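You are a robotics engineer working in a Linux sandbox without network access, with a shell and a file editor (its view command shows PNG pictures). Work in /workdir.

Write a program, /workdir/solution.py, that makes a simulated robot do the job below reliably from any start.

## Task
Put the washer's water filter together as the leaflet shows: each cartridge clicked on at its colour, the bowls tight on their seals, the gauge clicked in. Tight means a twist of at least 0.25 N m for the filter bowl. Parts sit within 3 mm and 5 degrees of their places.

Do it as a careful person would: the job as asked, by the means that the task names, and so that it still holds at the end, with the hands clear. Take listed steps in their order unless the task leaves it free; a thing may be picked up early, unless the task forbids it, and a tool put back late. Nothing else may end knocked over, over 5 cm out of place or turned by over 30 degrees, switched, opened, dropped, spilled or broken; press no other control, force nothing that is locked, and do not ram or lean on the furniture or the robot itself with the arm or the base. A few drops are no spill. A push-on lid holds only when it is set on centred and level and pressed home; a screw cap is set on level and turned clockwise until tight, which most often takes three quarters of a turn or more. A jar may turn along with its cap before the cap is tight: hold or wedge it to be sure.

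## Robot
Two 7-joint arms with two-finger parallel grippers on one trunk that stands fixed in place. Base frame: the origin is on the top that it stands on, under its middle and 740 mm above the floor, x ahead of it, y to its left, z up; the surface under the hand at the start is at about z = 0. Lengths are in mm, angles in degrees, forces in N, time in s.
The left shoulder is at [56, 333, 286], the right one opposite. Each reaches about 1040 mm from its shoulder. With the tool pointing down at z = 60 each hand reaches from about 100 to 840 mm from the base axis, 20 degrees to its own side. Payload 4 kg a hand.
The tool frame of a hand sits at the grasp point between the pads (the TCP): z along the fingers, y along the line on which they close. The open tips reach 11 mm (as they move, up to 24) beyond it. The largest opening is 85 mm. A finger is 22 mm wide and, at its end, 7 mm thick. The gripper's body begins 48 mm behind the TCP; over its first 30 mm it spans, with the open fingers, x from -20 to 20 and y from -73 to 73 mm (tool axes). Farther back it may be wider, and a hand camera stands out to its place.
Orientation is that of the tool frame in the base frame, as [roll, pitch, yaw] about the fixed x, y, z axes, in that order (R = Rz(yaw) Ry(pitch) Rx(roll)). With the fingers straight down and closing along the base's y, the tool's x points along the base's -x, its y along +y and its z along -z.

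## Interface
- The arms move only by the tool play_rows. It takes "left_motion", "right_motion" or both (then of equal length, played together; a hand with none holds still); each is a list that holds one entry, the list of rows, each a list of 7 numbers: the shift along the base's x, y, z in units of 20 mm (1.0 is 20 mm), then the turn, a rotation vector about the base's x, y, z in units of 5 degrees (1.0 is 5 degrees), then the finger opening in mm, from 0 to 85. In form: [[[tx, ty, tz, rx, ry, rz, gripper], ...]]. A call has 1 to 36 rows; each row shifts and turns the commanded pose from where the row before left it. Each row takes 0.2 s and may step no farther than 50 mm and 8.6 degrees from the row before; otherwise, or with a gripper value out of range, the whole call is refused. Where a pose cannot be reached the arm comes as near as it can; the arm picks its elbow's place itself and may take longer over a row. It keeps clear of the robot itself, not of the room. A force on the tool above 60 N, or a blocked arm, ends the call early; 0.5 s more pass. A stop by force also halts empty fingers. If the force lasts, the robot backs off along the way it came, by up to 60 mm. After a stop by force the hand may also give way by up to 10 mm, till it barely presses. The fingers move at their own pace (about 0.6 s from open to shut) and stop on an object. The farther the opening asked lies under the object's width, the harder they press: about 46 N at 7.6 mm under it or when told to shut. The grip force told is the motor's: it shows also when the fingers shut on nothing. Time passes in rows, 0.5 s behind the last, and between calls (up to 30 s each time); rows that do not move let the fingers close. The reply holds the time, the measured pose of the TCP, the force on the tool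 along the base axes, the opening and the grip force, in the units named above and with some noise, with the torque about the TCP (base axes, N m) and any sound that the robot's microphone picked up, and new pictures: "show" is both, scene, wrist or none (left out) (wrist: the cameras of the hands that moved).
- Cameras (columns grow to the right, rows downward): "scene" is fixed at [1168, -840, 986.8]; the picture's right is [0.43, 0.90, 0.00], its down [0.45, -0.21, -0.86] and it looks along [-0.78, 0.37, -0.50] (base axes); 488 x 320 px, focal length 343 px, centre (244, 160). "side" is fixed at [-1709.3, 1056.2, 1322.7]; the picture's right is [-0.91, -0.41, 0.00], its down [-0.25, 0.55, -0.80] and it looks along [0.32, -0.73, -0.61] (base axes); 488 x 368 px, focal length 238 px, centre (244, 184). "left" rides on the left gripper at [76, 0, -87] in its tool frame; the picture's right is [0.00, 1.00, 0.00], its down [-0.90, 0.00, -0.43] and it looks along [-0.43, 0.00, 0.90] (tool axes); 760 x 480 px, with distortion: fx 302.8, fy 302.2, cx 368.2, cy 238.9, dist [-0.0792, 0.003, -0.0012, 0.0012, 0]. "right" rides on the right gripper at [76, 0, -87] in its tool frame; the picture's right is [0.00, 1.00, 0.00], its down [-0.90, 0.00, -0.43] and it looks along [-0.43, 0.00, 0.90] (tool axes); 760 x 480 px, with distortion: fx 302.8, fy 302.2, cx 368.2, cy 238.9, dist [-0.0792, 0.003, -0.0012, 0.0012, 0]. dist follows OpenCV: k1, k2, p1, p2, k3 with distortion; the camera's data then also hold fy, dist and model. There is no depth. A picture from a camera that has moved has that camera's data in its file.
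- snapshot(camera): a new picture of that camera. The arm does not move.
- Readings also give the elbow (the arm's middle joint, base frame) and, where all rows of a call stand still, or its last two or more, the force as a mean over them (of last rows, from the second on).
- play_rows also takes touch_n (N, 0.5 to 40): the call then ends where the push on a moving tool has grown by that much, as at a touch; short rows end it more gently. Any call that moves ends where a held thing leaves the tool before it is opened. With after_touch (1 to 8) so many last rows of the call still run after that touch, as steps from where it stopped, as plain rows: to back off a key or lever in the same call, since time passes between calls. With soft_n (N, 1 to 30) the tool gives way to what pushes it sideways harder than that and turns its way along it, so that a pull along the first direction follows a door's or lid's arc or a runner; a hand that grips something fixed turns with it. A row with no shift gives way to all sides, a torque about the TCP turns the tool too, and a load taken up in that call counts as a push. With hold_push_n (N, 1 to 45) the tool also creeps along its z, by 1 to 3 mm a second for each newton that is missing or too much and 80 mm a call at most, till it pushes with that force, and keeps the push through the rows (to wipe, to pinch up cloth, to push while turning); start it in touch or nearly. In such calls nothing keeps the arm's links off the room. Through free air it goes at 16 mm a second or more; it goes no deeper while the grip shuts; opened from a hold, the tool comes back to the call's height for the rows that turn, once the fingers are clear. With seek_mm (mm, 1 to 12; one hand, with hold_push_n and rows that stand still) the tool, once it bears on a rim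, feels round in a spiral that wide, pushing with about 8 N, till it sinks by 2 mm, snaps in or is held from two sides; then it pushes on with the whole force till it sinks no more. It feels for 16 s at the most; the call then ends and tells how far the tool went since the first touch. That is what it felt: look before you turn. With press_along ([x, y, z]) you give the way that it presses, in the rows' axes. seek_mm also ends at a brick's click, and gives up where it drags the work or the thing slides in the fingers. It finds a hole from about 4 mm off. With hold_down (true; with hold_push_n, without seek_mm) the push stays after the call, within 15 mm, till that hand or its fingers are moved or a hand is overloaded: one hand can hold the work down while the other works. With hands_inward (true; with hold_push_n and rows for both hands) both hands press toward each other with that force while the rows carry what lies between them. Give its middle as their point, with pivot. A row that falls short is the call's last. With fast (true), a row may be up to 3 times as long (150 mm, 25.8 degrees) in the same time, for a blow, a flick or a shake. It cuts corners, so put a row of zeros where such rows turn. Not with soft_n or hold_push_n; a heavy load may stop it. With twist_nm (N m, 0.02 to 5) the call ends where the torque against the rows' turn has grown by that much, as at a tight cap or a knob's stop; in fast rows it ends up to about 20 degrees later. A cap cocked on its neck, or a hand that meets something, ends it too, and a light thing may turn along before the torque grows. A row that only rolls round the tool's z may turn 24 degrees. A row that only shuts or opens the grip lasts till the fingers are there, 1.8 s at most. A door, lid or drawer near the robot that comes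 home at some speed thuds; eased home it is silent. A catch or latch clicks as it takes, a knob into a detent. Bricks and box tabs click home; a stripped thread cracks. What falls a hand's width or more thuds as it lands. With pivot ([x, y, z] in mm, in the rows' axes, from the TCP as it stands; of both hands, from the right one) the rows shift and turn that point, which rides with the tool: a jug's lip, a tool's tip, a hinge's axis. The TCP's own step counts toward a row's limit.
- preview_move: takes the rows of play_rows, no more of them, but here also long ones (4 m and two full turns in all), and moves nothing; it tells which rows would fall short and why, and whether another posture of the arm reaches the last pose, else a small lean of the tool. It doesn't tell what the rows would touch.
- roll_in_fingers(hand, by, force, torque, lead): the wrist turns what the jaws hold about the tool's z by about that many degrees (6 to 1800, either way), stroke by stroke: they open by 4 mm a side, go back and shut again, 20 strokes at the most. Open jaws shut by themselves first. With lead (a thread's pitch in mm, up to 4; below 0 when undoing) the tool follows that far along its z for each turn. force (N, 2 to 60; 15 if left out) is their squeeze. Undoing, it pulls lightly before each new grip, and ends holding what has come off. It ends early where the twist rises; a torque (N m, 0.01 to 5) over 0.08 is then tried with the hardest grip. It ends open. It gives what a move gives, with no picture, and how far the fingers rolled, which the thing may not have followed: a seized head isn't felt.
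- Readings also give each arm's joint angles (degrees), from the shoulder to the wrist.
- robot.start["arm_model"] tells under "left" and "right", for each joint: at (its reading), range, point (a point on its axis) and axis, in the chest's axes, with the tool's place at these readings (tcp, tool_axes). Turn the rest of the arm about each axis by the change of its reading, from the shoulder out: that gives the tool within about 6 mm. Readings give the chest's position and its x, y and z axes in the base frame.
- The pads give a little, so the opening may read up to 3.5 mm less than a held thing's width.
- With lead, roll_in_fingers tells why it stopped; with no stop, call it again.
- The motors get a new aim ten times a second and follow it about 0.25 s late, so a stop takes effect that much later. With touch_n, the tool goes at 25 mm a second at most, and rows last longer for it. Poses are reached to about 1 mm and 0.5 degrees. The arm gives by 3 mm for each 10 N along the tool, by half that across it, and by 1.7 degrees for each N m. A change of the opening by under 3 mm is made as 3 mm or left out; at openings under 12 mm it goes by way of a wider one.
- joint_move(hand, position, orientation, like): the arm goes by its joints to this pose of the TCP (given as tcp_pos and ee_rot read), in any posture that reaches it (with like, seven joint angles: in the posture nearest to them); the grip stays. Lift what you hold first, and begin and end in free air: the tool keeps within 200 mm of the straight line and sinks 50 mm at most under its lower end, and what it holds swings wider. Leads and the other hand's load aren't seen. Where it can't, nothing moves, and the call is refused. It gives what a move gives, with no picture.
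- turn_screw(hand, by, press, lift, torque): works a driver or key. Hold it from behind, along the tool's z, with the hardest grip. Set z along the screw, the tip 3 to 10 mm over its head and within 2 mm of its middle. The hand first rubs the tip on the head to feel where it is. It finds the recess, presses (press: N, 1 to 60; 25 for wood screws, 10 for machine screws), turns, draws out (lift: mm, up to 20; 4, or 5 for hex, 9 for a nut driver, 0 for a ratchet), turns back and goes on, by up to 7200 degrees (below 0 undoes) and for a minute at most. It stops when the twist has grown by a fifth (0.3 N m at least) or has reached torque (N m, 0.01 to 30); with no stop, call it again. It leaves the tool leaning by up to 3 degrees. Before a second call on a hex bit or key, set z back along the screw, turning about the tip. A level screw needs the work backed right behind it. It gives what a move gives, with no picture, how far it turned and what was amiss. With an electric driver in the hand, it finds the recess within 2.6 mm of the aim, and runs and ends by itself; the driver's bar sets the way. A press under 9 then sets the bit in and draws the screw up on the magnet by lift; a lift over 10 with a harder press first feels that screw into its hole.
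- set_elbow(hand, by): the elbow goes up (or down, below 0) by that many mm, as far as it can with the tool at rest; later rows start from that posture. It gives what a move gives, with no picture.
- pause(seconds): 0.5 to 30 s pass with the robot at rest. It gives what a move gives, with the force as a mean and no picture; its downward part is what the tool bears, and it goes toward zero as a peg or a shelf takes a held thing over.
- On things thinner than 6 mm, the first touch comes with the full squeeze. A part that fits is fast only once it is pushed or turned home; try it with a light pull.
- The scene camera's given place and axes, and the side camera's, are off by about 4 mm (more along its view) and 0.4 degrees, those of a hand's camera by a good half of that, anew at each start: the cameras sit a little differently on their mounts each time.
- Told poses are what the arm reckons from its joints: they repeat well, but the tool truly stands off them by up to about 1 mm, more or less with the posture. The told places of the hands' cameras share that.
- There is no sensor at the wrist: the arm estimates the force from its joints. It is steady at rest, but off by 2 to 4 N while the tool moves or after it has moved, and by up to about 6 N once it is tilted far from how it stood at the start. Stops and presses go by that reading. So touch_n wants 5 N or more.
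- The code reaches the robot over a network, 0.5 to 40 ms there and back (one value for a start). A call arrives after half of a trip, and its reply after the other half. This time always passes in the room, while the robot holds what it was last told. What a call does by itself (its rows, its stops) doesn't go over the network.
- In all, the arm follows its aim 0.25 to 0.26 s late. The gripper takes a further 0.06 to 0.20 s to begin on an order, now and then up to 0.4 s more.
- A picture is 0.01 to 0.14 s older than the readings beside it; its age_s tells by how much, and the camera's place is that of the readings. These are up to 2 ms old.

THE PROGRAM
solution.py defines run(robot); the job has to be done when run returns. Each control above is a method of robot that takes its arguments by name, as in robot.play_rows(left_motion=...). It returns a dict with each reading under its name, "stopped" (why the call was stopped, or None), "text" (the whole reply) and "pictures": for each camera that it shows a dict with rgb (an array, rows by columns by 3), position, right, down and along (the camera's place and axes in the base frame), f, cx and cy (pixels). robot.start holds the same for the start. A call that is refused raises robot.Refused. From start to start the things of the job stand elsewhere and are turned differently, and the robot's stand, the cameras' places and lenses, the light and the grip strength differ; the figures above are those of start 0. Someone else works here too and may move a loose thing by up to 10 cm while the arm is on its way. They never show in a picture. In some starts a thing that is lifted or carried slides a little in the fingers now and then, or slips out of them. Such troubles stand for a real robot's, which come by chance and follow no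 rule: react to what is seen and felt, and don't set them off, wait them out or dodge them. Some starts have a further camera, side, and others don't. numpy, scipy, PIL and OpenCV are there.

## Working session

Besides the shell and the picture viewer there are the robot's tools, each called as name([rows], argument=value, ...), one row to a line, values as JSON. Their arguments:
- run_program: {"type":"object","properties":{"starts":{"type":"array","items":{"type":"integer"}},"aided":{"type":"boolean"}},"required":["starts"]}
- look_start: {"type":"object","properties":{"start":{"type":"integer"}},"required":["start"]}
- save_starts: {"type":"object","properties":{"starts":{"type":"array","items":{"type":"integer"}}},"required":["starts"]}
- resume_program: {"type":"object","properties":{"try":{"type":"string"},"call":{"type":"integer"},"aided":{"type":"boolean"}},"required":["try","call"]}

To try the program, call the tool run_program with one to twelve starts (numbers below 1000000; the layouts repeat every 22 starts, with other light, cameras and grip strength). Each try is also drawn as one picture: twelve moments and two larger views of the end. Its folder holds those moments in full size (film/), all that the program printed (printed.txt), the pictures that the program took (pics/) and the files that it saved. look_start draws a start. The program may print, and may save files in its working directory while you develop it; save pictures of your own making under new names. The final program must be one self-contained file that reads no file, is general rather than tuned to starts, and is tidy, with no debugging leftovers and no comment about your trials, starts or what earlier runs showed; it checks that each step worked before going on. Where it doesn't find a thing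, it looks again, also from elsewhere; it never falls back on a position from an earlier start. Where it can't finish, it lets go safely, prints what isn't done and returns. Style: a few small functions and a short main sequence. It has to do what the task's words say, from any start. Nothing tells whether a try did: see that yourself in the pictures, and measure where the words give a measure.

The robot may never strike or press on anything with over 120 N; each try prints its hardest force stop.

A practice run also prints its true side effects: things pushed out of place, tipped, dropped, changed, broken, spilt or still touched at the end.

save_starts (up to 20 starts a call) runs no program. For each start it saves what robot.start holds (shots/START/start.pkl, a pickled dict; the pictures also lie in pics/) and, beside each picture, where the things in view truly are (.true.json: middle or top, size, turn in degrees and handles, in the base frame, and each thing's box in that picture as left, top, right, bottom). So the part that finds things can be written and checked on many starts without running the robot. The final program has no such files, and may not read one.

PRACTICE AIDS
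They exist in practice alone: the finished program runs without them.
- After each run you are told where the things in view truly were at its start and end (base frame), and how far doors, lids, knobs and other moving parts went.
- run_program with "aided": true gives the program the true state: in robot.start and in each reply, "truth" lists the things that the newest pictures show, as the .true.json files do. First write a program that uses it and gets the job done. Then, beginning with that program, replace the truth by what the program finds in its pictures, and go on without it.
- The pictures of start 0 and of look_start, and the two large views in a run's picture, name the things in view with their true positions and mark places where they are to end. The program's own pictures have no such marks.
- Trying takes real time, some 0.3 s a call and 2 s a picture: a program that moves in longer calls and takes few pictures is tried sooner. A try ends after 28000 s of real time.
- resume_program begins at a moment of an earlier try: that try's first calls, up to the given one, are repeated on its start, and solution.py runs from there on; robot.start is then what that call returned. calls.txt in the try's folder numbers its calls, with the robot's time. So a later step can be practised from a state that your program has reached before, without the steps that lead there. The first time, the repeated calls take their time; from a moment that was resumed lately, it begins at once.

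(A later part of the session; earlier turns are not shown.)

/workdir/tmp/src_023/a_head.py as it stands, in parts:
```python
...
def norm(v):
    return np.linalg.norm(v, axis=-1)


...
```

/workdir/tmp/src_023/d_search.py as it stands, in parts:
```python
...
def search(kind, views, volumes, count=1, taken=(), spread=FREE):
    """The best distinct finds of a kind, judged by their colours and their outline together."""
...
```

run_program(starts=[5,30,2,7], aided=true)

```text
start 5: the program ran to its end; ended at 1061 s after 498 calls; force stops 0; side effects: none; picture: runs/023_start5/film.png
truly, at the start (base frame, mm): filter head middle [272.0, -81.0, 30.0], turned -11.0 degrees; seal ring middle [238.0, 311.0, 19.0], turned -87.0 degrees; seal ring middle [242.0, 239.0, 19.0], turned -87.0 degrees; seal ring middle [247.0, 167.0, 19.0], turned -87.0 degrees; sediment cartridge middle [332.0, 244.0, 47.0], turned -87.0 degrees; filter bowl middle [365.0, -276.0, 35.0], turned -98.0 degrees; carbon cartridge middle [349.0, 332.0, 24.0], turned 157.0 degrees; filter bowl middle [341.0, -377.0, 35.0], turned 16.0 degrees; resin cartridge middle [367.0, 172.0, 24.0], turned 108.0 degrees; filter bowl middle [144.0, -324.0, 27.0], turned -179.0 degrees; pressure gauge middle [261.0, -257.0, 25.0], turned -176.0 degrees; blue shorts middle [539.0, -399.0, 33.0], its own corners (two of the hem, then the upper outer ends) [[493.0, -389.0, 1.0], [502.0, -519.0, 1.0], [607.0, -517.0, 6.0], [632.0, -369.0, 2.0]], the middle of its top edge [559.0, -475.0, 1.0], 18% lying open; filter leaflet middle [570.0, -50.0, 133.0], turned -85.0 degrees; bowl board middle [276.0, -295.0, 11.0], turned -89.0 degrees; seal board middle [287.0, 242.0, 9.0],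 turned -87.0 degrees
truly, at the end (base frame, mm): filter head middle [267.0, -74.0, 30.0], turned -14.0 degrees; seal ring middle [357.0, -65.0, 38.0], turned -75.0 degrees; seal ring middle [275.0, -45.0, 38.0], turned 2.0 degrees; seal ring middle [193.0, -24.0, 38.0], turned 11.0 degrees; sediment cartridge middle [192.0, -24.0, 75.0], turned -59.0 degrees; filter bowl middle [192.0, -24.0, 85.0], turned 22.0 degrees; carbon cartridge middle [275.0, -45.0, 75.0], turned 1.0 degrees; filter bowl middle [275.0, -45.0, 85.0], turned -7.0 degrees; resin cartridge middle [357.0, -66.0, 75.0], turned 169.0 degrees; filter bowl middle [357.0, -66.0, 85.0], turned -78.0 degrees; pressure gauge middle [215.0, -107.0, 30.0], turned -70.0 degrees; blue shorts middle [539.0, -399.0, 33.0], its own corners (two of the hem, then the upper outer ends) [[493.0, -389.0, 1.0], [502.0, -519.0, 1.0], [607.0, -517.0, 6.0], [632.0, -369.0, 2.0]], the middle of its top edge [559.0, -475.0, 1.0], 18% lying open; seal board middle [287.0, 242.0, 9.0], turned -87.0 degrees; bowl board middle [276.0, -295.0, 11.0], turned -89.0 degrees
truly, parts that move: iron heat dial turns from 0 (shut) to 270 (open) degrees: 0 at the start, 0 to 0 on the way, 0 at the end
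/43.8  
  #480 rows[-0.2, -0.2, -81.1]r0o0 touc7 l t1015 p[215.3, -117.1, 85.3] F[0.0, -0.3, -0.3] Tz0.17 w37.2/43.6  
  #481 snap left
   > held gauge m0.92 at[ 216.6 -112.3   58.2] tilt0.1 err[ 0.6  0.7 -1.8] truetilt1 in tool [ 2.2 -0.  27.5] [-0.26, 0.0, -0.97]
   > measure_head head m0.98 at[267.1 -76.1  30. ] tilt0.0 err[-0.9  1.9 -0. ] truetilt0 moved [-0.1  1.   0. ]
  #482 rows[-0.8, 1.0, 0.0]r0o0 l t1016 p[214.6, -116.3, 85.3] F[0.5, -0.7, -0.8] Tz0.24 w37.2/44.1  
  #483 rows[-0.1, 0.2, -13.7]r0o0 touc7 l t1017 p[214.3, -116.3, 71.8] F[0.8, 0.5, -1.7] Tz0.37 w37.2/43.9  
  #484 rows[0.0, 0.0, 0.0]r0o0 hold20 seek5 l t1036 p[214.4, -111.1, 56.4] F[-1.8, -2.6, 5.2] Tz0.18 w37.2/43.8   the left tool went since the first touch: [-0.2, 5.9, -0.1]
  #485 rows[0.0, 0.0, 0.0]r0o47 l t1037 p[214.0, -110.8, 56.3] F[-0.1, -1.1, -2.0] Tz0.16 w47.2/0.1  
  #486 rows[-0.0, 0.0, 110.9]r0o47 l t1039 p[216.6, -109.5, 164.5] F[0.0, -1.6, -1.5] Tz0.28 w47.2/0.0  
== press_home t1039 gauge
== feel_top t1039 gauge
  #487 rows[0.0, 0.0, 0.0]r0o0 l t1040 p[216.5, -109.6, 164.1] F[-0.2, -1.1, -1.2] Tz0.3 w0.0/34.9  
  #488 jm l t1042 p[216.5, -111.6, 179.9] F[0.0, -0.6, -0.5] Tz0.04 w0.0/34.6 q[71, 28, 1, 94, -1, 58, 35] dq1 
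  #489 snap left
   > measure_head head m0.90 at[267.5 -72.7  30. ] tilt0.0 err[ 0.5  1.3 -0. ] truetilt0 moved [1.1 3.2 0. ]
  #490 rows[-1.2, 5.0, -69.8]r0o0 touc12 l t1045 p[214.8, -105.5, 110.1] F[0.1, 0.9, -1.1] Tz0.35 w0.0/34.8  
  #491 rows[0.5, -1.1, 0.0]r0o0 l t1046 p[215.1, -107.4, 109.7] F[-0.3, 0.5, -0.9] Tz0.32 w0.0/35.0  
  #492 rows[0.2, 0.8, -45.6]r0o0 touc7 l t1049 p[214.9, -107.0, 71.5] F[0.4, 0.6, 0.2] Tz0.23 w0.0/35.8   the force on the tool changed by as much as was asked; the 
  #493 rows[0.0, 0.0, 0.0]r0o0 hold45 l t1051 p[215.0, -106.7, 70.0] F[-3.6, 14.5, 44.1] Tz0.28 w0.0/33.5   heard: snap
  #494 rows[0.0, 0.0, 109.9]r0o0 l t1052 p[215.2, -106.1, 157.9] F[-0.3, -1.1, -2.1] Tz-0.03 w0.0/35.6  
  #495 rows[-0.2, -0.6, 22.0]r0o0 l t1053 p[214.9, -107.3, 180.0] F[1.6, -0.2, -0.7] Tz0.02 w0.0/34.9  
== withdraw t1053
== clear_hands t1053
  #496 jm l t1056 p[375.4, -44.2, 179.3] F[1.6, -0.2, -0.7] Tz0.3 w0.0/35.2 q[62, 29, 12, 93, 1, 55, 32] dq0 
  #497 jm l t1058 p[413.5, 237.9, 138.5] F[-0.4, -0.7, -1.3] Tz0.04 w0.0/35.2 q[47, 40, 45, 99, -18, 72, 40] dq3 
  #498 jm l t1061 p[493.9, 403.5, 210.6] F[0.4, 0.0, -2.3] Tz0.07 w0.0/35.7 q[37, 46, 85, 98, -46, 81, 55] dq3 
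== clear_hands t1061
The filter is assembled.
END t 1061.0

start 30: the program ran to its end; ended at 1332 s after 634 calls; force stops 0; side effects: none; picture: runs/023_start30/film.png
truly, at the start (base frame, mm): filter head middle [273.0, 84.0, 30.0], turned 0.0 degrees; seal ring middle [242.0, 388.0, 19.0], turned -95.0 degrees; seal ring middle [236.0, 317.0, 19.0], turned -95.0 degrees; seal ring middle [230.0, 245.0, 19.0], turned -95.0 degrees; sediment cartridge middle [327.0, 279.0, 24.0], turned 100.0 degrees; filter bowl middle [313.0, -216.0, 35.0], turned 47.0 degrees; carbon cartridge middle [363.0, 401.0, 24.0], turned 171.0 degrees; filter bowl middle [396.0, -275.0, 32.0], turned -41.0 degrees; resin cartridge middle [403.0, 229.0, 16.0], turned -12.0 degrees; filter bowl middle [240.0, -315.0, 53.0], turned -90.0 degrees; pressure gauge middle [169.0, -217.0, 19.0], turned -90.0 degrees; filter leaflet middle [546.0, 15.0, 133.0], turned -84.0 degrees; iron middle [140.0, 820.0, 215.0], turned 70.0 degrees; seal board middle [281.0, 313.0, 9.0], turned -95.0 degrees; bowl board middle [285.0, -265.0, 11.0], turned -90.0 degrees
truly, at the end (base frame, mm): filter head middle [260.0, 80.0, 30.0], turned -2.0 degrees; seal ring middle [346.0, 108.0, 38.0], turned -95.0 degrees; seal ring middle [261.0, 111.0, 38.0], turned -83.0 degrees; seal ring middle [176.0, 114.0, 38.0], turned -5.0 degrees; sediment cartridge middle [176.0, 114.0, 75.0], turned -13.0 degrees; filter bowl middle [261.0, 110.0, 85.0], turned 69.0 degrees; carbon cartridge middle [261.0, 110.0, 75.0], turned -5.0 degrees; filter bowl middle [346.0, 107.0, 85.0], turned -33.0 degrees; resin cartridge middle [346.0, 107.0, 75.0], turned 169.0 degrees; filter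 bowl middle [176.0, 114.0, 85.0], turned 173.0 degrees; pressure gauge middle [215.0, 37.0, 30.0], turned -146.0 degrees; blue shorts middle [539.0, -349.0, 33.0], its own corners (two of the hem, then the upper outer ends) [[493.0, -339.0, 1.0], [502.0, -469.0, 1.0], [607.0, -468.0, 6.0], [632.0, -319.0, 2.0]], the middle of its top edge [559.0, -425.0, 1.0], 18% lying open; bowl board middle [285.0, -265.0, 11.0], turned -90.0 degrees; iron heat dial middle [145.0, 834.0, 218.0], turned to 0.0 degrees (shut 0.0, open 270.0); iron middle [140.0, 820.0, 215.0], turned 70.0 degrees; seal board middle [281.0, 313.0, 9.0], turned -95.0 degrees
truly, parts that move: iron heat dial turns from 0 (shut) to 270 (open) degrees: 0 at the start, 0 to 0 on the way, 0 at the end
215.3, 24.4, 75.7] F[-1.1, 1.3, -0.9] Tz-0.3 w37.1/41.8  
  #616 rows[-0.2, 0.7, -0.4]r0o0 l t1288 p[215.2, 25.7, 75.2] F[-0.3, 1.0, -1.9] Tz-0.27 w37.1/42.1  
  #617 rows[-0.1, -0.6, -16.0]r0o0 touc7 l t1289 p[214.8, 25.0, 58.7] F[-1.3, 0.1, -0.7] Tz-0.35 w37.1/41.7  
  #618 rows[0.0, 0.0, 0.0]r0o0 hold20 seek5 l t1299 p[215.4, 24.9, 43.5] F[-2.2, 2.1, 1.3] Tz-0.54 w37.1/41.7   it sank and bears again, or is held from two sides; the com the left tool went since the first touch: [0.5, 0.2, -1.5] heard: snap
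  #619 rows[0.0, 0.0, 0.0]r0o47 l t1300 p[215.4, 24.9, 43.4] F[-1.9, 1.9, 0.5] Tz-0.54 w46.9/0.0  
  #620 rows[-0.0, 0.0, 111.8]r0o47 l t1302 p[215.3, 25.1, 155.7] F[-2.6, 2.2, -2.6] Tz-0.52 w46.9/0.0  
== press_home t1302 gauge
== feel_top t1302 gauge
  #621 jm l t1304 p[344.4, 113.6, 186.1] F[0.0, 0.0, -0.9] Tz-0.24 w46.9/0.1 q[63, 57, 41, 71, -10, 110, -140] dq0 
  #622 jm l t1306 p[441.5, 256.9, 222.7] F[-0.7, 1.7, -0.1] Tz0.16 w46.9/0.0 q[39, 51, 56, 73, -22, 108, -130] dq1 
  #623 jm l t1309 p[488.2, 640.0, 210.6] F[1.0, 1.1, -0.9] Tz-0.12 w46.9/0.0 q[0, 52, 77, 79, -50, 87, -107] dq2 
  #624 jm r t1312 p[531.0, -341.8, 211.8] F[-0.3, 0.1, -0.2] Tz0.16 w0.0/33.9 q[-40, 50, -78, 88, 49, 82, 110] dq1 
  #625 jm r t1314 p[425.7, -92.9, 194.8] F[-0.1, 1.0, -0.4] Tz0.03 w0.0/33.2 q[-10, 50, -81, 96, 51, 79, 131] dq1 
  #626 jm r t1316 p[214.9, 37.4, 179.5] F[0.3, 0.3, -0.2] Tz0.01 w0.0/33.3 q[20, 53, -87, 105, 54, 79, 150] dq1 
  #627 snap right
   > measure_head head m0.91 at[259.   81.5  30. ] tilt0.0 err[-1.   1.5 -0. ] truetilt0 moved [-0.3 -0.1  0. ]
  #628 rows[-0.3, 0.4, -69.4]r0o0 touc12 r t1319 p[214.7, 38.4, 110.3] F[-1.2, 1.3, 0.6] Tz0.07 w0.0/34.0  
  #629 rows[-0.1, -0.6, -46.2]r0o0 touc7 r t1322 p[214.0, 36.6, 69.9] F[-0.5, 1.0, 1.6] Tz0.15 w0.0/33.8   the force on the tool changed by as much as was asked; the 
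  #630 rows[0.0, 0.0, 0.0]r0o0 hold45 r t1324 p[214.0, 36.8, 69.8] F[-2.6, -11.0, 46.0] Tz0.09 w0.0/32.1  
  #631 rows[0.0, 0.0, 109.7]r0o0 r t1325 p[215.1, 36.7, 160.8] F[-1.4, 1.2, -0.7] Tz-0.01 w0.0/33.8  
  #632 rows[-1.1, 0.1, 18.7]r0o0 r t1326 p[214.0, 37.6, 179.3] F[-1.1, 1.6, -2.4] Tz-0.08 w0.0/33.9  
== withdraw t1326
== clear_hands t1326
== clear_hands t1326
  #633 jm r t1329 p[410.8, -135.8, 199.6] F[-1.8, 2.0, -0.2] Tz0.2 w0.0/33.8 q[-16, 44, -79, 101, 45, 76, 107] dq0 
  #634 jm r t1332 p[467.9, -396.8, 226.8] F[0.6, 0.9, -0.5] Tz0.12 w0.0/33.6 q[-53, 35, -68, 98, 34, 71, 66] dq1 
The filter is assembled.
END t 1331.8

start 2: the program ran to its end; ended at 1314 s after 584 calls; force stops 0; side effects: none; picture: runs/023_start2/film.png
truly, at the start (base frame, mm): filter head middle [230.0, -39.0, 30.0], turned -52.0 degrees; seal ring middle [235.0, 316.0, 19.0], turned -87.0 degrees; seal ring middle [239.0, 244.0, 19.0], turned -87.0 degrees; seal ring middle [242.0, 172.0, 19.0], turned -87.0 degrees; sediment cartridge middle [454.0, 204.0, 16.0], turned 149.0 degrees; filter bowl middle [380.0, -329.0, 35.0], turned 99.0 degrees; carbon cartridge middle [442.0, 250.0, 16.0], turned 134.0 degrees; filter bowl middle [342.0, -410.0, 35.0], turned -58.0 degrees; resin cartridge middle [357.0, 176.0, 24.0], turned -150.0 degrees; filter bowl middle [209.0, -394.0, 35.0], turned 98.0 degrees; pressure gauge middle [223.0, -287.0, 25.0], turned 21.0 degrees; filter leaflet middle [573.0, -9.0, 133.0], turned -86.0 degrees; seal board middle [284.0, 246.0, 9.0], turned -87.0 degrees
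truly, at the end (base frame, mm): filter head middle [228.0, -38.0, 30.0], turned -52.0 degrees; seal ring middle [305.0, -85.0, 38.0], turned -2.0 degrees; seal ring middle [252.0, -19.0, 38.0], turned -5.0 degrees; seal ring middle [199.0, 47.0, 38.0], turned -26.0 degrees; sediment cartridge middle [199.0, 47.0, 75.0], turned -19.0 degrees; filter bowl middle [252.0, -19.0, 85.0], turned 24.0 degrees; carbon cartridge middle [252.0, -19.0, 75.0], turned 68.0 degrees; filter bowl middle [199.0, 47.0, 85.0], turned -6.0 degrees; resin cartridge middle [305.0, -86.0, 75.0], turned -50.0 degrees; filter bowl middle [305.0, -86.0, 85.0], turned -17.0 degrees; pressure gauge middle [167.0, -33.0, 30.0], turned -158.0 degrees; blue shorts middle [539.0, -399.0, 33.0], its own corners (two of the hem, then the upper outer ends) [[493.0, -389.0, 1.0], [502.0, -519.0, 1.0], [607.0, -517.0, 6.0], [632.0, -369.0, 2.0]], the middle of its top edge [559.0, -475.0, 1.0], 18% lying open; bowl board middle [292.0, -351.0, 11.0], turned -96.0 degrees; seal board middle [284.0, 246.0, 9.0], turned -87.0 degrees; filter leaflet middle [573.0, -9.0, 133.0], turned -86.0 degrees
truly, parts that move: iron heat dial turns from 0 (shut) to 270 (open) degrees: 0 at the start, 0 to 0 on the way, 0 at the end
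9. ] tilt0.1 err[ 0.5  0.2 -0. ] truetilt1 in tool [ 2.1  0.  26.5] [-0.26, -0.0, -0.97]
   > measure_head head m0.91 at[229.9 -37.1  30. ] tilt0.0 err[ 0.9  0.9 -0. ] truetilt0 moved [0.9 0.3 0. ]
  #566 rows[1.3, 0.3, 0.0]r0o0 l t1270 p[164.9, -36.4, 85.3] F[1.3, 0.4, -1.1] Tz0.1 w38.0/40.1  
  #567 rows[-0.6, 0.4, -0.2]r1o0 l t1271 p[163.8, -35.7, 84.8] F[1.2, 0.8, -0.7] Tz0.04 w38.0/40.4  
  #568 rows[0.5, -0.3, -14.2]r0o0 touc7 l t1272 p[164.2, -36.4, 71.1] F[-0.4, 2.1, -0.7] Tz0.02 w38.0/40.2  
  #569 rows[0.0, 0.0, 0.0]r0o0 hold20 seek5 l t1290 p[162.8, -34.1, 56.8] F[-0.8, -10.2, 5.1] Tz0.11 w38.0/40.9   the left tool went since the first touch: [-1.5, 2.1, 0.1]
  #570 rows[0.0, 0.0, 0.0]r0o48 l t1291 p[162.9, -34.4, 57.0] F[0.2, -0.7, 0.1] Tz0.21 w48.4/0.0  
  #571 rows[-0.0, 0.0, 109.5]r0o48 l t1293 p[163.7, -25.9, 162.8] F[0.0, 0.9, 0.0] Tz-0.05 w48.4/0.1  
  #572 rows[-0.8, -8.5, 3.7]r0o48 l t1294 p[162.7, -34.5, 165.9] F[0.8, 2.8, -0.6] Tz0.04 w48.4/0.1  
== press_home t1294 gauge
== feel_top t1294 gauge
  #573 rows[0.0, 0.0, 0.0]r0o0 l t1295 p[162.7, -34.4, 165.7] F[0.8, 2.8, -0.6] Tz0.03 w0.0/32.1  
  #574 jm l t1297 p[167.8, -32.6, 180.1] F[0.2, 1.6, -1.1] Tz0.08 w0.0/31.4 q[73, 18, -1, 110, 0, 52, 61] dq0 
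  #575 snap left
   > measure_head head m0.99 at[228.6 -37.2  30. ] tilt0.0 err[ 0.6  0.8 -0. ] truetilt0 moved [-1.2 -0.2  0. ]
  #576 rows[-1.3, 0.3, -70.0]r0o0 touc12 l t1300 p[166.7, -31.2, 110.1] F[2.8, 1.2, 0.5] Tz0.11 w0.0/31.8  
  #577 rows[-0.2, -1.1, 0.0]r0o0 l t1301 p[166.2, -33.0, 110.2] F[1.2, 2.1, 1.1] Tz0.12 w0.0/32.1  
  #578 rows[0.3, 0.7, -46.1]r0o0 touc7 l t1304 p[166.1, -31.6, 71.3] F[0.5, 2.0, 2.9] Tz0.14 w0.0/30.8   the force on the tool changed by as much as was asked; the 
  #579 rows[0.0, 0.0, 0.0]r0o0 hold45 l t1306 p[166.2, -32.0, 69.7] F[-1.2, 11.0, 45.0] Tz0.22 w0.0/30.6   heard: snap
  #580 rows[0.0, 0.0, 110.4]r0o0 l t1307 p[166.3, -32.5, 162.5] F[1.9, 1.7, -0.6] Tz0.07 w0.0/31.6  
  #581 rows[-0.1, 0.5, 17.6]r0o0 l t1308 p[166.1, -32.2, 179.7] F[1.8, 2.0, 0.7] Tz0.06 w0.0/31.8  
== withdraw t1308
== clear_hands t1308
  #582 jm l t1310 p[344.6, 22.6, 184.4] F[1.3, -0.3, -0.4] Tz0.06 w0.0/31.4 q[57, 23, 17, 102, -12, 57, 56] dq3 
  #583 jm l t1312 p[364.7, 180.8, 149.3] F[3.3, 1.0, 2.3] Tz0.23 w0.0/31.5 q[53, 36, 45, 102, -23, 75, 55] dq3 
  #584 jm l t1314 p[494.4, 404.5, 210.4] F[2.5, 0.7, -0.1] Tz0.22 w0.0/31.9 q[37, 46, 84, 98, -46, 81, 55] dq4 
== clear_hands t1314
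The filter is assembled.
END t 1314.3

start 7: the program ran to its end; ended at 1351 s after 614 calls; force stops 0; side effects: none; picture: runs/023_start7/film.png
truly, at the start (base frame, mm): filter head middle [233.0, -38.0, 30.0], turned 27.0 degrees; seal ring middle [235.0, 308.0, 19.0], turned -91.0 degrees; seal ring middle [235.0, 236.0, 19.0], turned -91.0 degrees; seal ring middle [234.0, 164.0, 19.0], turned -91.0 degrees; sediment cartridge middle [305.0, 225.0, 24.0], turned 59.0 degrees; filter bowl middle [280.0, -351.0, 35.0], turned 98.0 degrees; carbon cartridge middle [492.0, 209.0, 16.0], turned -29.0 degrees; filter bowl middle [410.0, -377.0, 27.0], turned -21.0 degrees; resin cartridge middle [423.0, 105.0, 16.0], turned 142.0 degrees; filter bowl middle [204.0, -416.0, 34.0], turned 38.0 degrees; pressure gauge middle [202.0, -345.0, 25.0], turned 25.0 degrees; filter leaflet middle [548.0, -53.0, 133.0], turned -92.0 degrees; seal board middle [280.0, 236.0, 9.0], turned -91.0 degrees
truly, at the end (base frame, mm): filter head middle [234.0, -43.0, 30.0], turned 24.0 degrees; seal ring middle [301.0, 19.0, 38.0], turned -39.0 degrees; seal ring middle [221.0, -16.0, 38.0], turned -35.0 degrees; seal ring middle [144.0, -49.0, 38.0], turned 12.0 degrees; sediment cartridge middle [145.0, -50.0, 75.0], turned 23.0 degrees; filter bowl middle [145.0, -50.0, 85.0], turned -34.0 degrees; carbon cartridge middle [222.0, -16.0, 75.0], turned 8.0 degrees; filter bowl middle [222.0, -16.0, 85.0], turned 146.0 degrees; resin cartridge middle [300.0, 19.0, 75.0], turned -112.0 degrees; filter bowl middle [300.0, 19.0, 85.0], turned 51.0 degrees; pressure gauge middle [214.0, -101.0, 30.0], turned 179.0 degrees; blue shorts middle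 [539.0, -399.0, 33.0], its own corners (two of the hem, then the upper outer ends) [[493.0, -389.0, 1.0], [502.0, -519.0, 1.0], [607.0, -518.0, 6.0], [632.0, -369.0, 2.0]], the middle of its top edge [559.0, -475.0, 1.0], 18% lying open; bowl board middle [264.0, -329.0, 11.0], turned -80.0 degrees; seal board middle [279.0, 237.0, 9.0], turned -91.0 degrees
truly, parts that move: iron heat dial turns from 0 (shut) to 270 (open) degrees: 0 at the start, 0 to 0 on the way, 0 at the end
1, 78.2] F[1.0, 1.1, 0.6] Tz0.52 w37.8/39.6  
  #595 rows[-0.8, 0.4, -16.3]r0o0 touc7 r t1300 p[216.9, -105.8, 61.3] F[1.9, 1.8, 1.1] Tz0.76 w37.8/39.7  
  #596 rows[0.0, 0.0, 0.0]r0o0 hold20 seek5 r t1318 p[220.1, -107.7, 49.3] F[2.8, -6.5, 8.7] Tz0.57 w37.8/40.2   the right tool went since the first touch: [1.1, -1.4, -1.2]
  #597 rows[0.0, 0.0, 0.0]r0o48 r t1320 p[220.1, -107.9, 49.4] F[1.0, 0.3, 1.4] Tz0.69 w48.4/0.1  
  #598 rows[-0.0, -0.0, 107.9]r0o48 r t1321 p[219.8, -105.3, 154.9] F[1.6, 1.4, -0.7] Tz0.7 w48.4/0.0  
== press_home t1321 gauge
== feel_top t1321 gauge
  #599 jm r t1324 p[472.7, -476.2, 223.8] F[2.7, 1.3, 0.1] Tz-0.01 w48.4/0.1 q[-47, 28, -41, 94, 20, 66, -89] dq0 
  #600 rows[0.0, 0.0, 0.0]r0o0 l t1326 p[412.8, 490.8, 209.6] F[0.9, -1.0, 1.5] Tz0.08 w0.0/29.8  
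  #601 jm l t1329 p[435.6, 244.5, 172.0] F[0.2, -0.7, 1.9] Tz-0.08 w0.0/29.8 q[59, 44, 73, 101, -34, 76, -45] dq1 
  #602 jm l t1333 p[303.4, -66.1, 188.9] F[0.0, -0.9, 1.5] Tz0.05 w0.0/29.9 q[92, 32, 43, 95, -15, 61, 7] dq1 
  #603 jm l t1334 p[214.2, -102.6, 180.0] F[2.0, -1.0, 1.8] Tz-0.02 w0.0/29.1 q[94, 30, 36, 96, -20, 60, 8] dq1 
  #604 snap left
   > measure_head head m0.94 at[234.  -42.1  30. ] tilt0.0 err[0.  0.9 0. ] truetilt0 moved [-0.4  1.4  0. ]
  #605 rows[-0.5, 1.7, -69.9]r0o0 touc12 l t1337 p[214.0, -100.2, 109.4] F[1.0, -0.9, 2.5] Tz0.27 w0.0/29.4  
  #606 rows[-0.3, -0.7, 0.7]r0o0 l t1338 p[213.2, -101.1, 111.2] F[1.1, 0.0, 1.1] Tz0.11 w0.0/29.4  
  #607 rows[0.5, 0.2, -1.1]r0o0 l t1339 p[214.2, -101.4, 109.6] F[0.8, -0.1, 1.0] Tz-0.04 w0.0/30.0  
  #608 rows[-0.5, 0.5, -45.5]r0o0 touc7 l t1341 p[212.9, -100.1, 71.0] F[0.5, 0.5, 3.2] Tz0.15 w0.0/30.0   the force on the tool changed by as much as was asked; the 
  #609 rows[0.0, 0.0, 0.0]r0o0 hold45 l t1343 p[213.0, -100.2, 69.7] F[-3.0, 12.4, 45.1] Tz0.03 w0.0/30.2   heard: snap
  #610 rows[0.0, 0.0, 110.3]r0o0 l t1345 p[212.4, -100.2, 160.3] F[-0.1, 0.7, 1.0] Tz0.06 w0.0/29.4  
  #611 rows[0.6, 0.0, 19.7]r0o0 l t1346 p[214.3, -100.2, 179.8] F[0.1, 0.5, 0.3] Tz-0.03 w0.0/30.3  
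== withdraw t1346
== clear_hands t1346
  #612 jm l t1348 p[396.5, 77.5, 177.5] F[-0.7, -2.4, 0.6] Tz0.13 w0.0/29.4 q[71, 35, 53, 97, -26, 69, -10] dq3 
  #613 jm l t1350 p[464.4, 282.7, 207.1] F[0.9, -1.0, 2.5] Tz0.11 w0.0/30.1 q[53, 41, 77, 98, -36, 79, -24] dq2 
  #614 jm l t1351 p[493.7, 403.5, 210.1] F[0.2, -0.2, 3.4] Tz0.11 w0.0/29.4 q[37, 47, 86, 98, -47, 82, -35] dq2 
== clear_hands t1351
The filter is assembled.
END t 1351.0
```

```bash
cd /workdir; cp -r src tmp/src_023; cat > tmp/sum.py <<'EOF'
import sys,re,glob,numpy as np
for pat in sys.argv[1:]:
  for run in sorted(glob.glob(f'runs/{pat}*')):
    print('##',run[5:]); out=[]; last=None; tw=None; phase=''
    for l in open(run+'/printed.txt'):
        if m:=re.match(r'== (\w+) t(\d+) ?(\w*)',l): 
            if m[1]=='pick_up': out.append(f"\n  t{m[2]} {m[3]}"+re.sub(r'.*?(left|right) cost(\d+) open(\d+) tilt(\d+).*\n',lambda k:f' {k[1][0]} c{k[2]} o{k[3]} t{k[4]}',l))
            elif m[1] in('put_down','nudge_ring','look_at_ends'): out.append(m[1])
            phase=m[1]
        if m:=re.search(r'measure_head head m(\S+) at\[\s*(\S+)\s+(\S+)',l):
            p=np.array([float(m[2]),float(m[3])])
            if float(m[1])<0.56: out.append(f'(m{m[1]})')
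            else:
                if last is not None and np.linalg.norm(p-last)>3: out.append(f'HEAD+{np.linalg.norm(p-last):.0f}@{phase}')
                last=p
        if 'seek5' in l: out.append('seek'+('S' if 'snap' in l else '')+('' if 'sank' in l else '?')+re.sub(r'.*touch: (\[.*?\]).*\n',r'\1',l).replace(' ','')[:20] if 'touch:' in l else 'seek-')
        elif 'heard' in l: out.append(l.split('heard:')[1].strip()[:20])
        if m:=re.search(r'> twist (\S+)',l):
            if float(m[1])>0.15: out.append('tw'+m[1])
        if l.startswith(('Setback','BUG','Not done','The filter','END')): out.append('\n  '+l.strip())
        if 'REFUSED' in l: out.append('REF')
    print(*out)
EOF
python3 tmp/sum.py 023 | cut -c1-170
```

```text
## 023_start2

  t106 ring r c4 o16 t0 
  t180 ring r c3 o16 t0 
  t212 ring r c4 o16 t0 
  t252 resin r c9 o46 t25 seek[2.5,-1.7,-9.6] snap 
  t322 carbon l c6 o85 t0 put_down 
  t374 carbon l c7 o46 t25 (m0.12) seek[0.9,1.6,-9.1] snap 
  t444 sediment r c6 o85 t15 put_down 
  t477 sediment l c7 o46 t25 (m0.00) seek[1.5,1.6,-9.1] snap 
  t558 bowl r c20 o68 t47 seek[-0.3,1.1,0.0] tw0.42 
  t710 bowl l c9 o68 t29 (m0.00) seek?[-1.3,-0.3,-0.1] tw0.26 tw0.37 tw0.51 
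  t918 bowl r c9 o68 t40 
  Setback: the bowl is not where it was 
  t1043 bowl r c17 o61 t51 (m0.46) HEAD+4@set_on seek[3.5,-4.6,-3.3] HEAD+3@screw_tight tw0.41 
  t1232 gauge l c4 o52 t15 seek?[-1.5,2.1,0.1] snap 
  The filter is assembled. 
  END t 1314.3
## 023_start30

  t102 ring r c5 o16 t0 
  t182 ring r c3 o16 t0 
  t212 ring l c12 o16 t15 look_at_ends 
  t269 sediment l c13 o46 t45 seekS[0.2,-0.2,-14.5] 
  t343 resin r c21 o46 t25 (m0.37) seek[0.5,-1.4,-9.1] snap 
  t409 carbon r c5 o85 t30 put_down 
  t442 carbon r c6 o46 t25 (m0.00) seek[0.7,-3.1,-10.4] snap 
  t506 bowl l c7 o68 t15 seek?[-9.5,3.4,-0.2] (m0.50) 
  Setback: something is in the way to the bowl HEAD+12@screw_tight tw0.60 
  t850 bowl l c10 o68 t45 seek?[-1.6,-0.5,0.0] tw0.47 
  t1061 bowl r c8 o68 t43 (m0.00) seek?[0.0,-4.2,-0.1] HEAD+3@screw_tight tw0.84 
  t1238 gauge l c35 o52 t25 seekS[0.5,0.2,-1.5] 
  The filter is assembled. 
  END t 1331.8
## 023_start5

  t92 ring r c4 o16 t0 
  t171 ring r c4 o16 t0 
  t206 ring r c4 o16 t0 look_at_ends 
  t245 sediment r c5 o46 t0 seekS[-0.2,0.3,-14.1] 
  t306 resin r c9 o46 t45 REF seek[-0.9,1.8,-8.5] snap 
  t381 carbon l c9 o46 t45 seekS[2.4,0.2,-14.9] 
  t455 bowl l c10 o68 t45 seek?[-3.2,3.9,0.0] HEAD+6@screw_tight tw0.38 tw0.42 
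  t638 bowl l c9 o68 t45 seek?[-0.3,0.9,-0.1] tw0.64 
  t826 bowl l c26 o61 t38 (m0.08) seek[0.3,-0.1,-0.1] tw0.72 
  t986 gauge l c4 o52 t15 seek?[-0.2,5.9,-0.1] HEAD+3@feel_top snap 
  The filter is assembled. 
  END t 1061.0
## 023_start7

  t117 ring r c4 o16 t0 
  t206 ring r c4 o16 t0 
  t246 ring r c4 o16 t0 look_at_ends 
  t285 sediment l c22 o46 t45 seek[2.0,0.5,-9.0] snap 
  t358 resin l c32 o39 t10 (m0.45) seekS[0.6,0.0,-15.3] 
  t425 carbon l c6 o46 t40 put_down 
  t460 carbon l c21 o46 t35 seek[0.3,1.0,-15.4] snap 
  t532 bowl r c7 o68 t35 (m0.00) seek?[-1.9,0.5,0.0] tw0.67 
  t706 bowl l c9 o61 t38 (m0.04) (m0.53) seek[-1.5,-0.2,-2.5] tw0.29 tw0.86 
  t883 bowl l c10 o68 t18 (m0.00) seek?[3.8,-3.9,-0.1] HEAD+3@screw_tight tw0.29 tw0.55 
  t1088 gauge l c8 o52 t15 
  Setback: the fingers missed the gauge 
  t1245 gauge r c8 o52 t35 seek?[1.1,-1.4,-1.2] snap 
  The filter is assembled. 
  END t 1351.0
```

```bash
cd /workdir && wc -l src/*.py && cat dev.sh
```

```text
  124 src/a_head.py
  153 src/b_shapes.py
  124 src/c_views.py
  191 src/d_search.py
  145 src/e_arm.py
  179 src/f_motion.py
  134 src/g_plan.py
  184 src/h_scene.py
  107 src/i_steps.py
  299 src/j_main.py
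 1640 total
#!/bin/sh
cat src/*.py exp/dev.py > solution.py && python3 -c "import solution"
```

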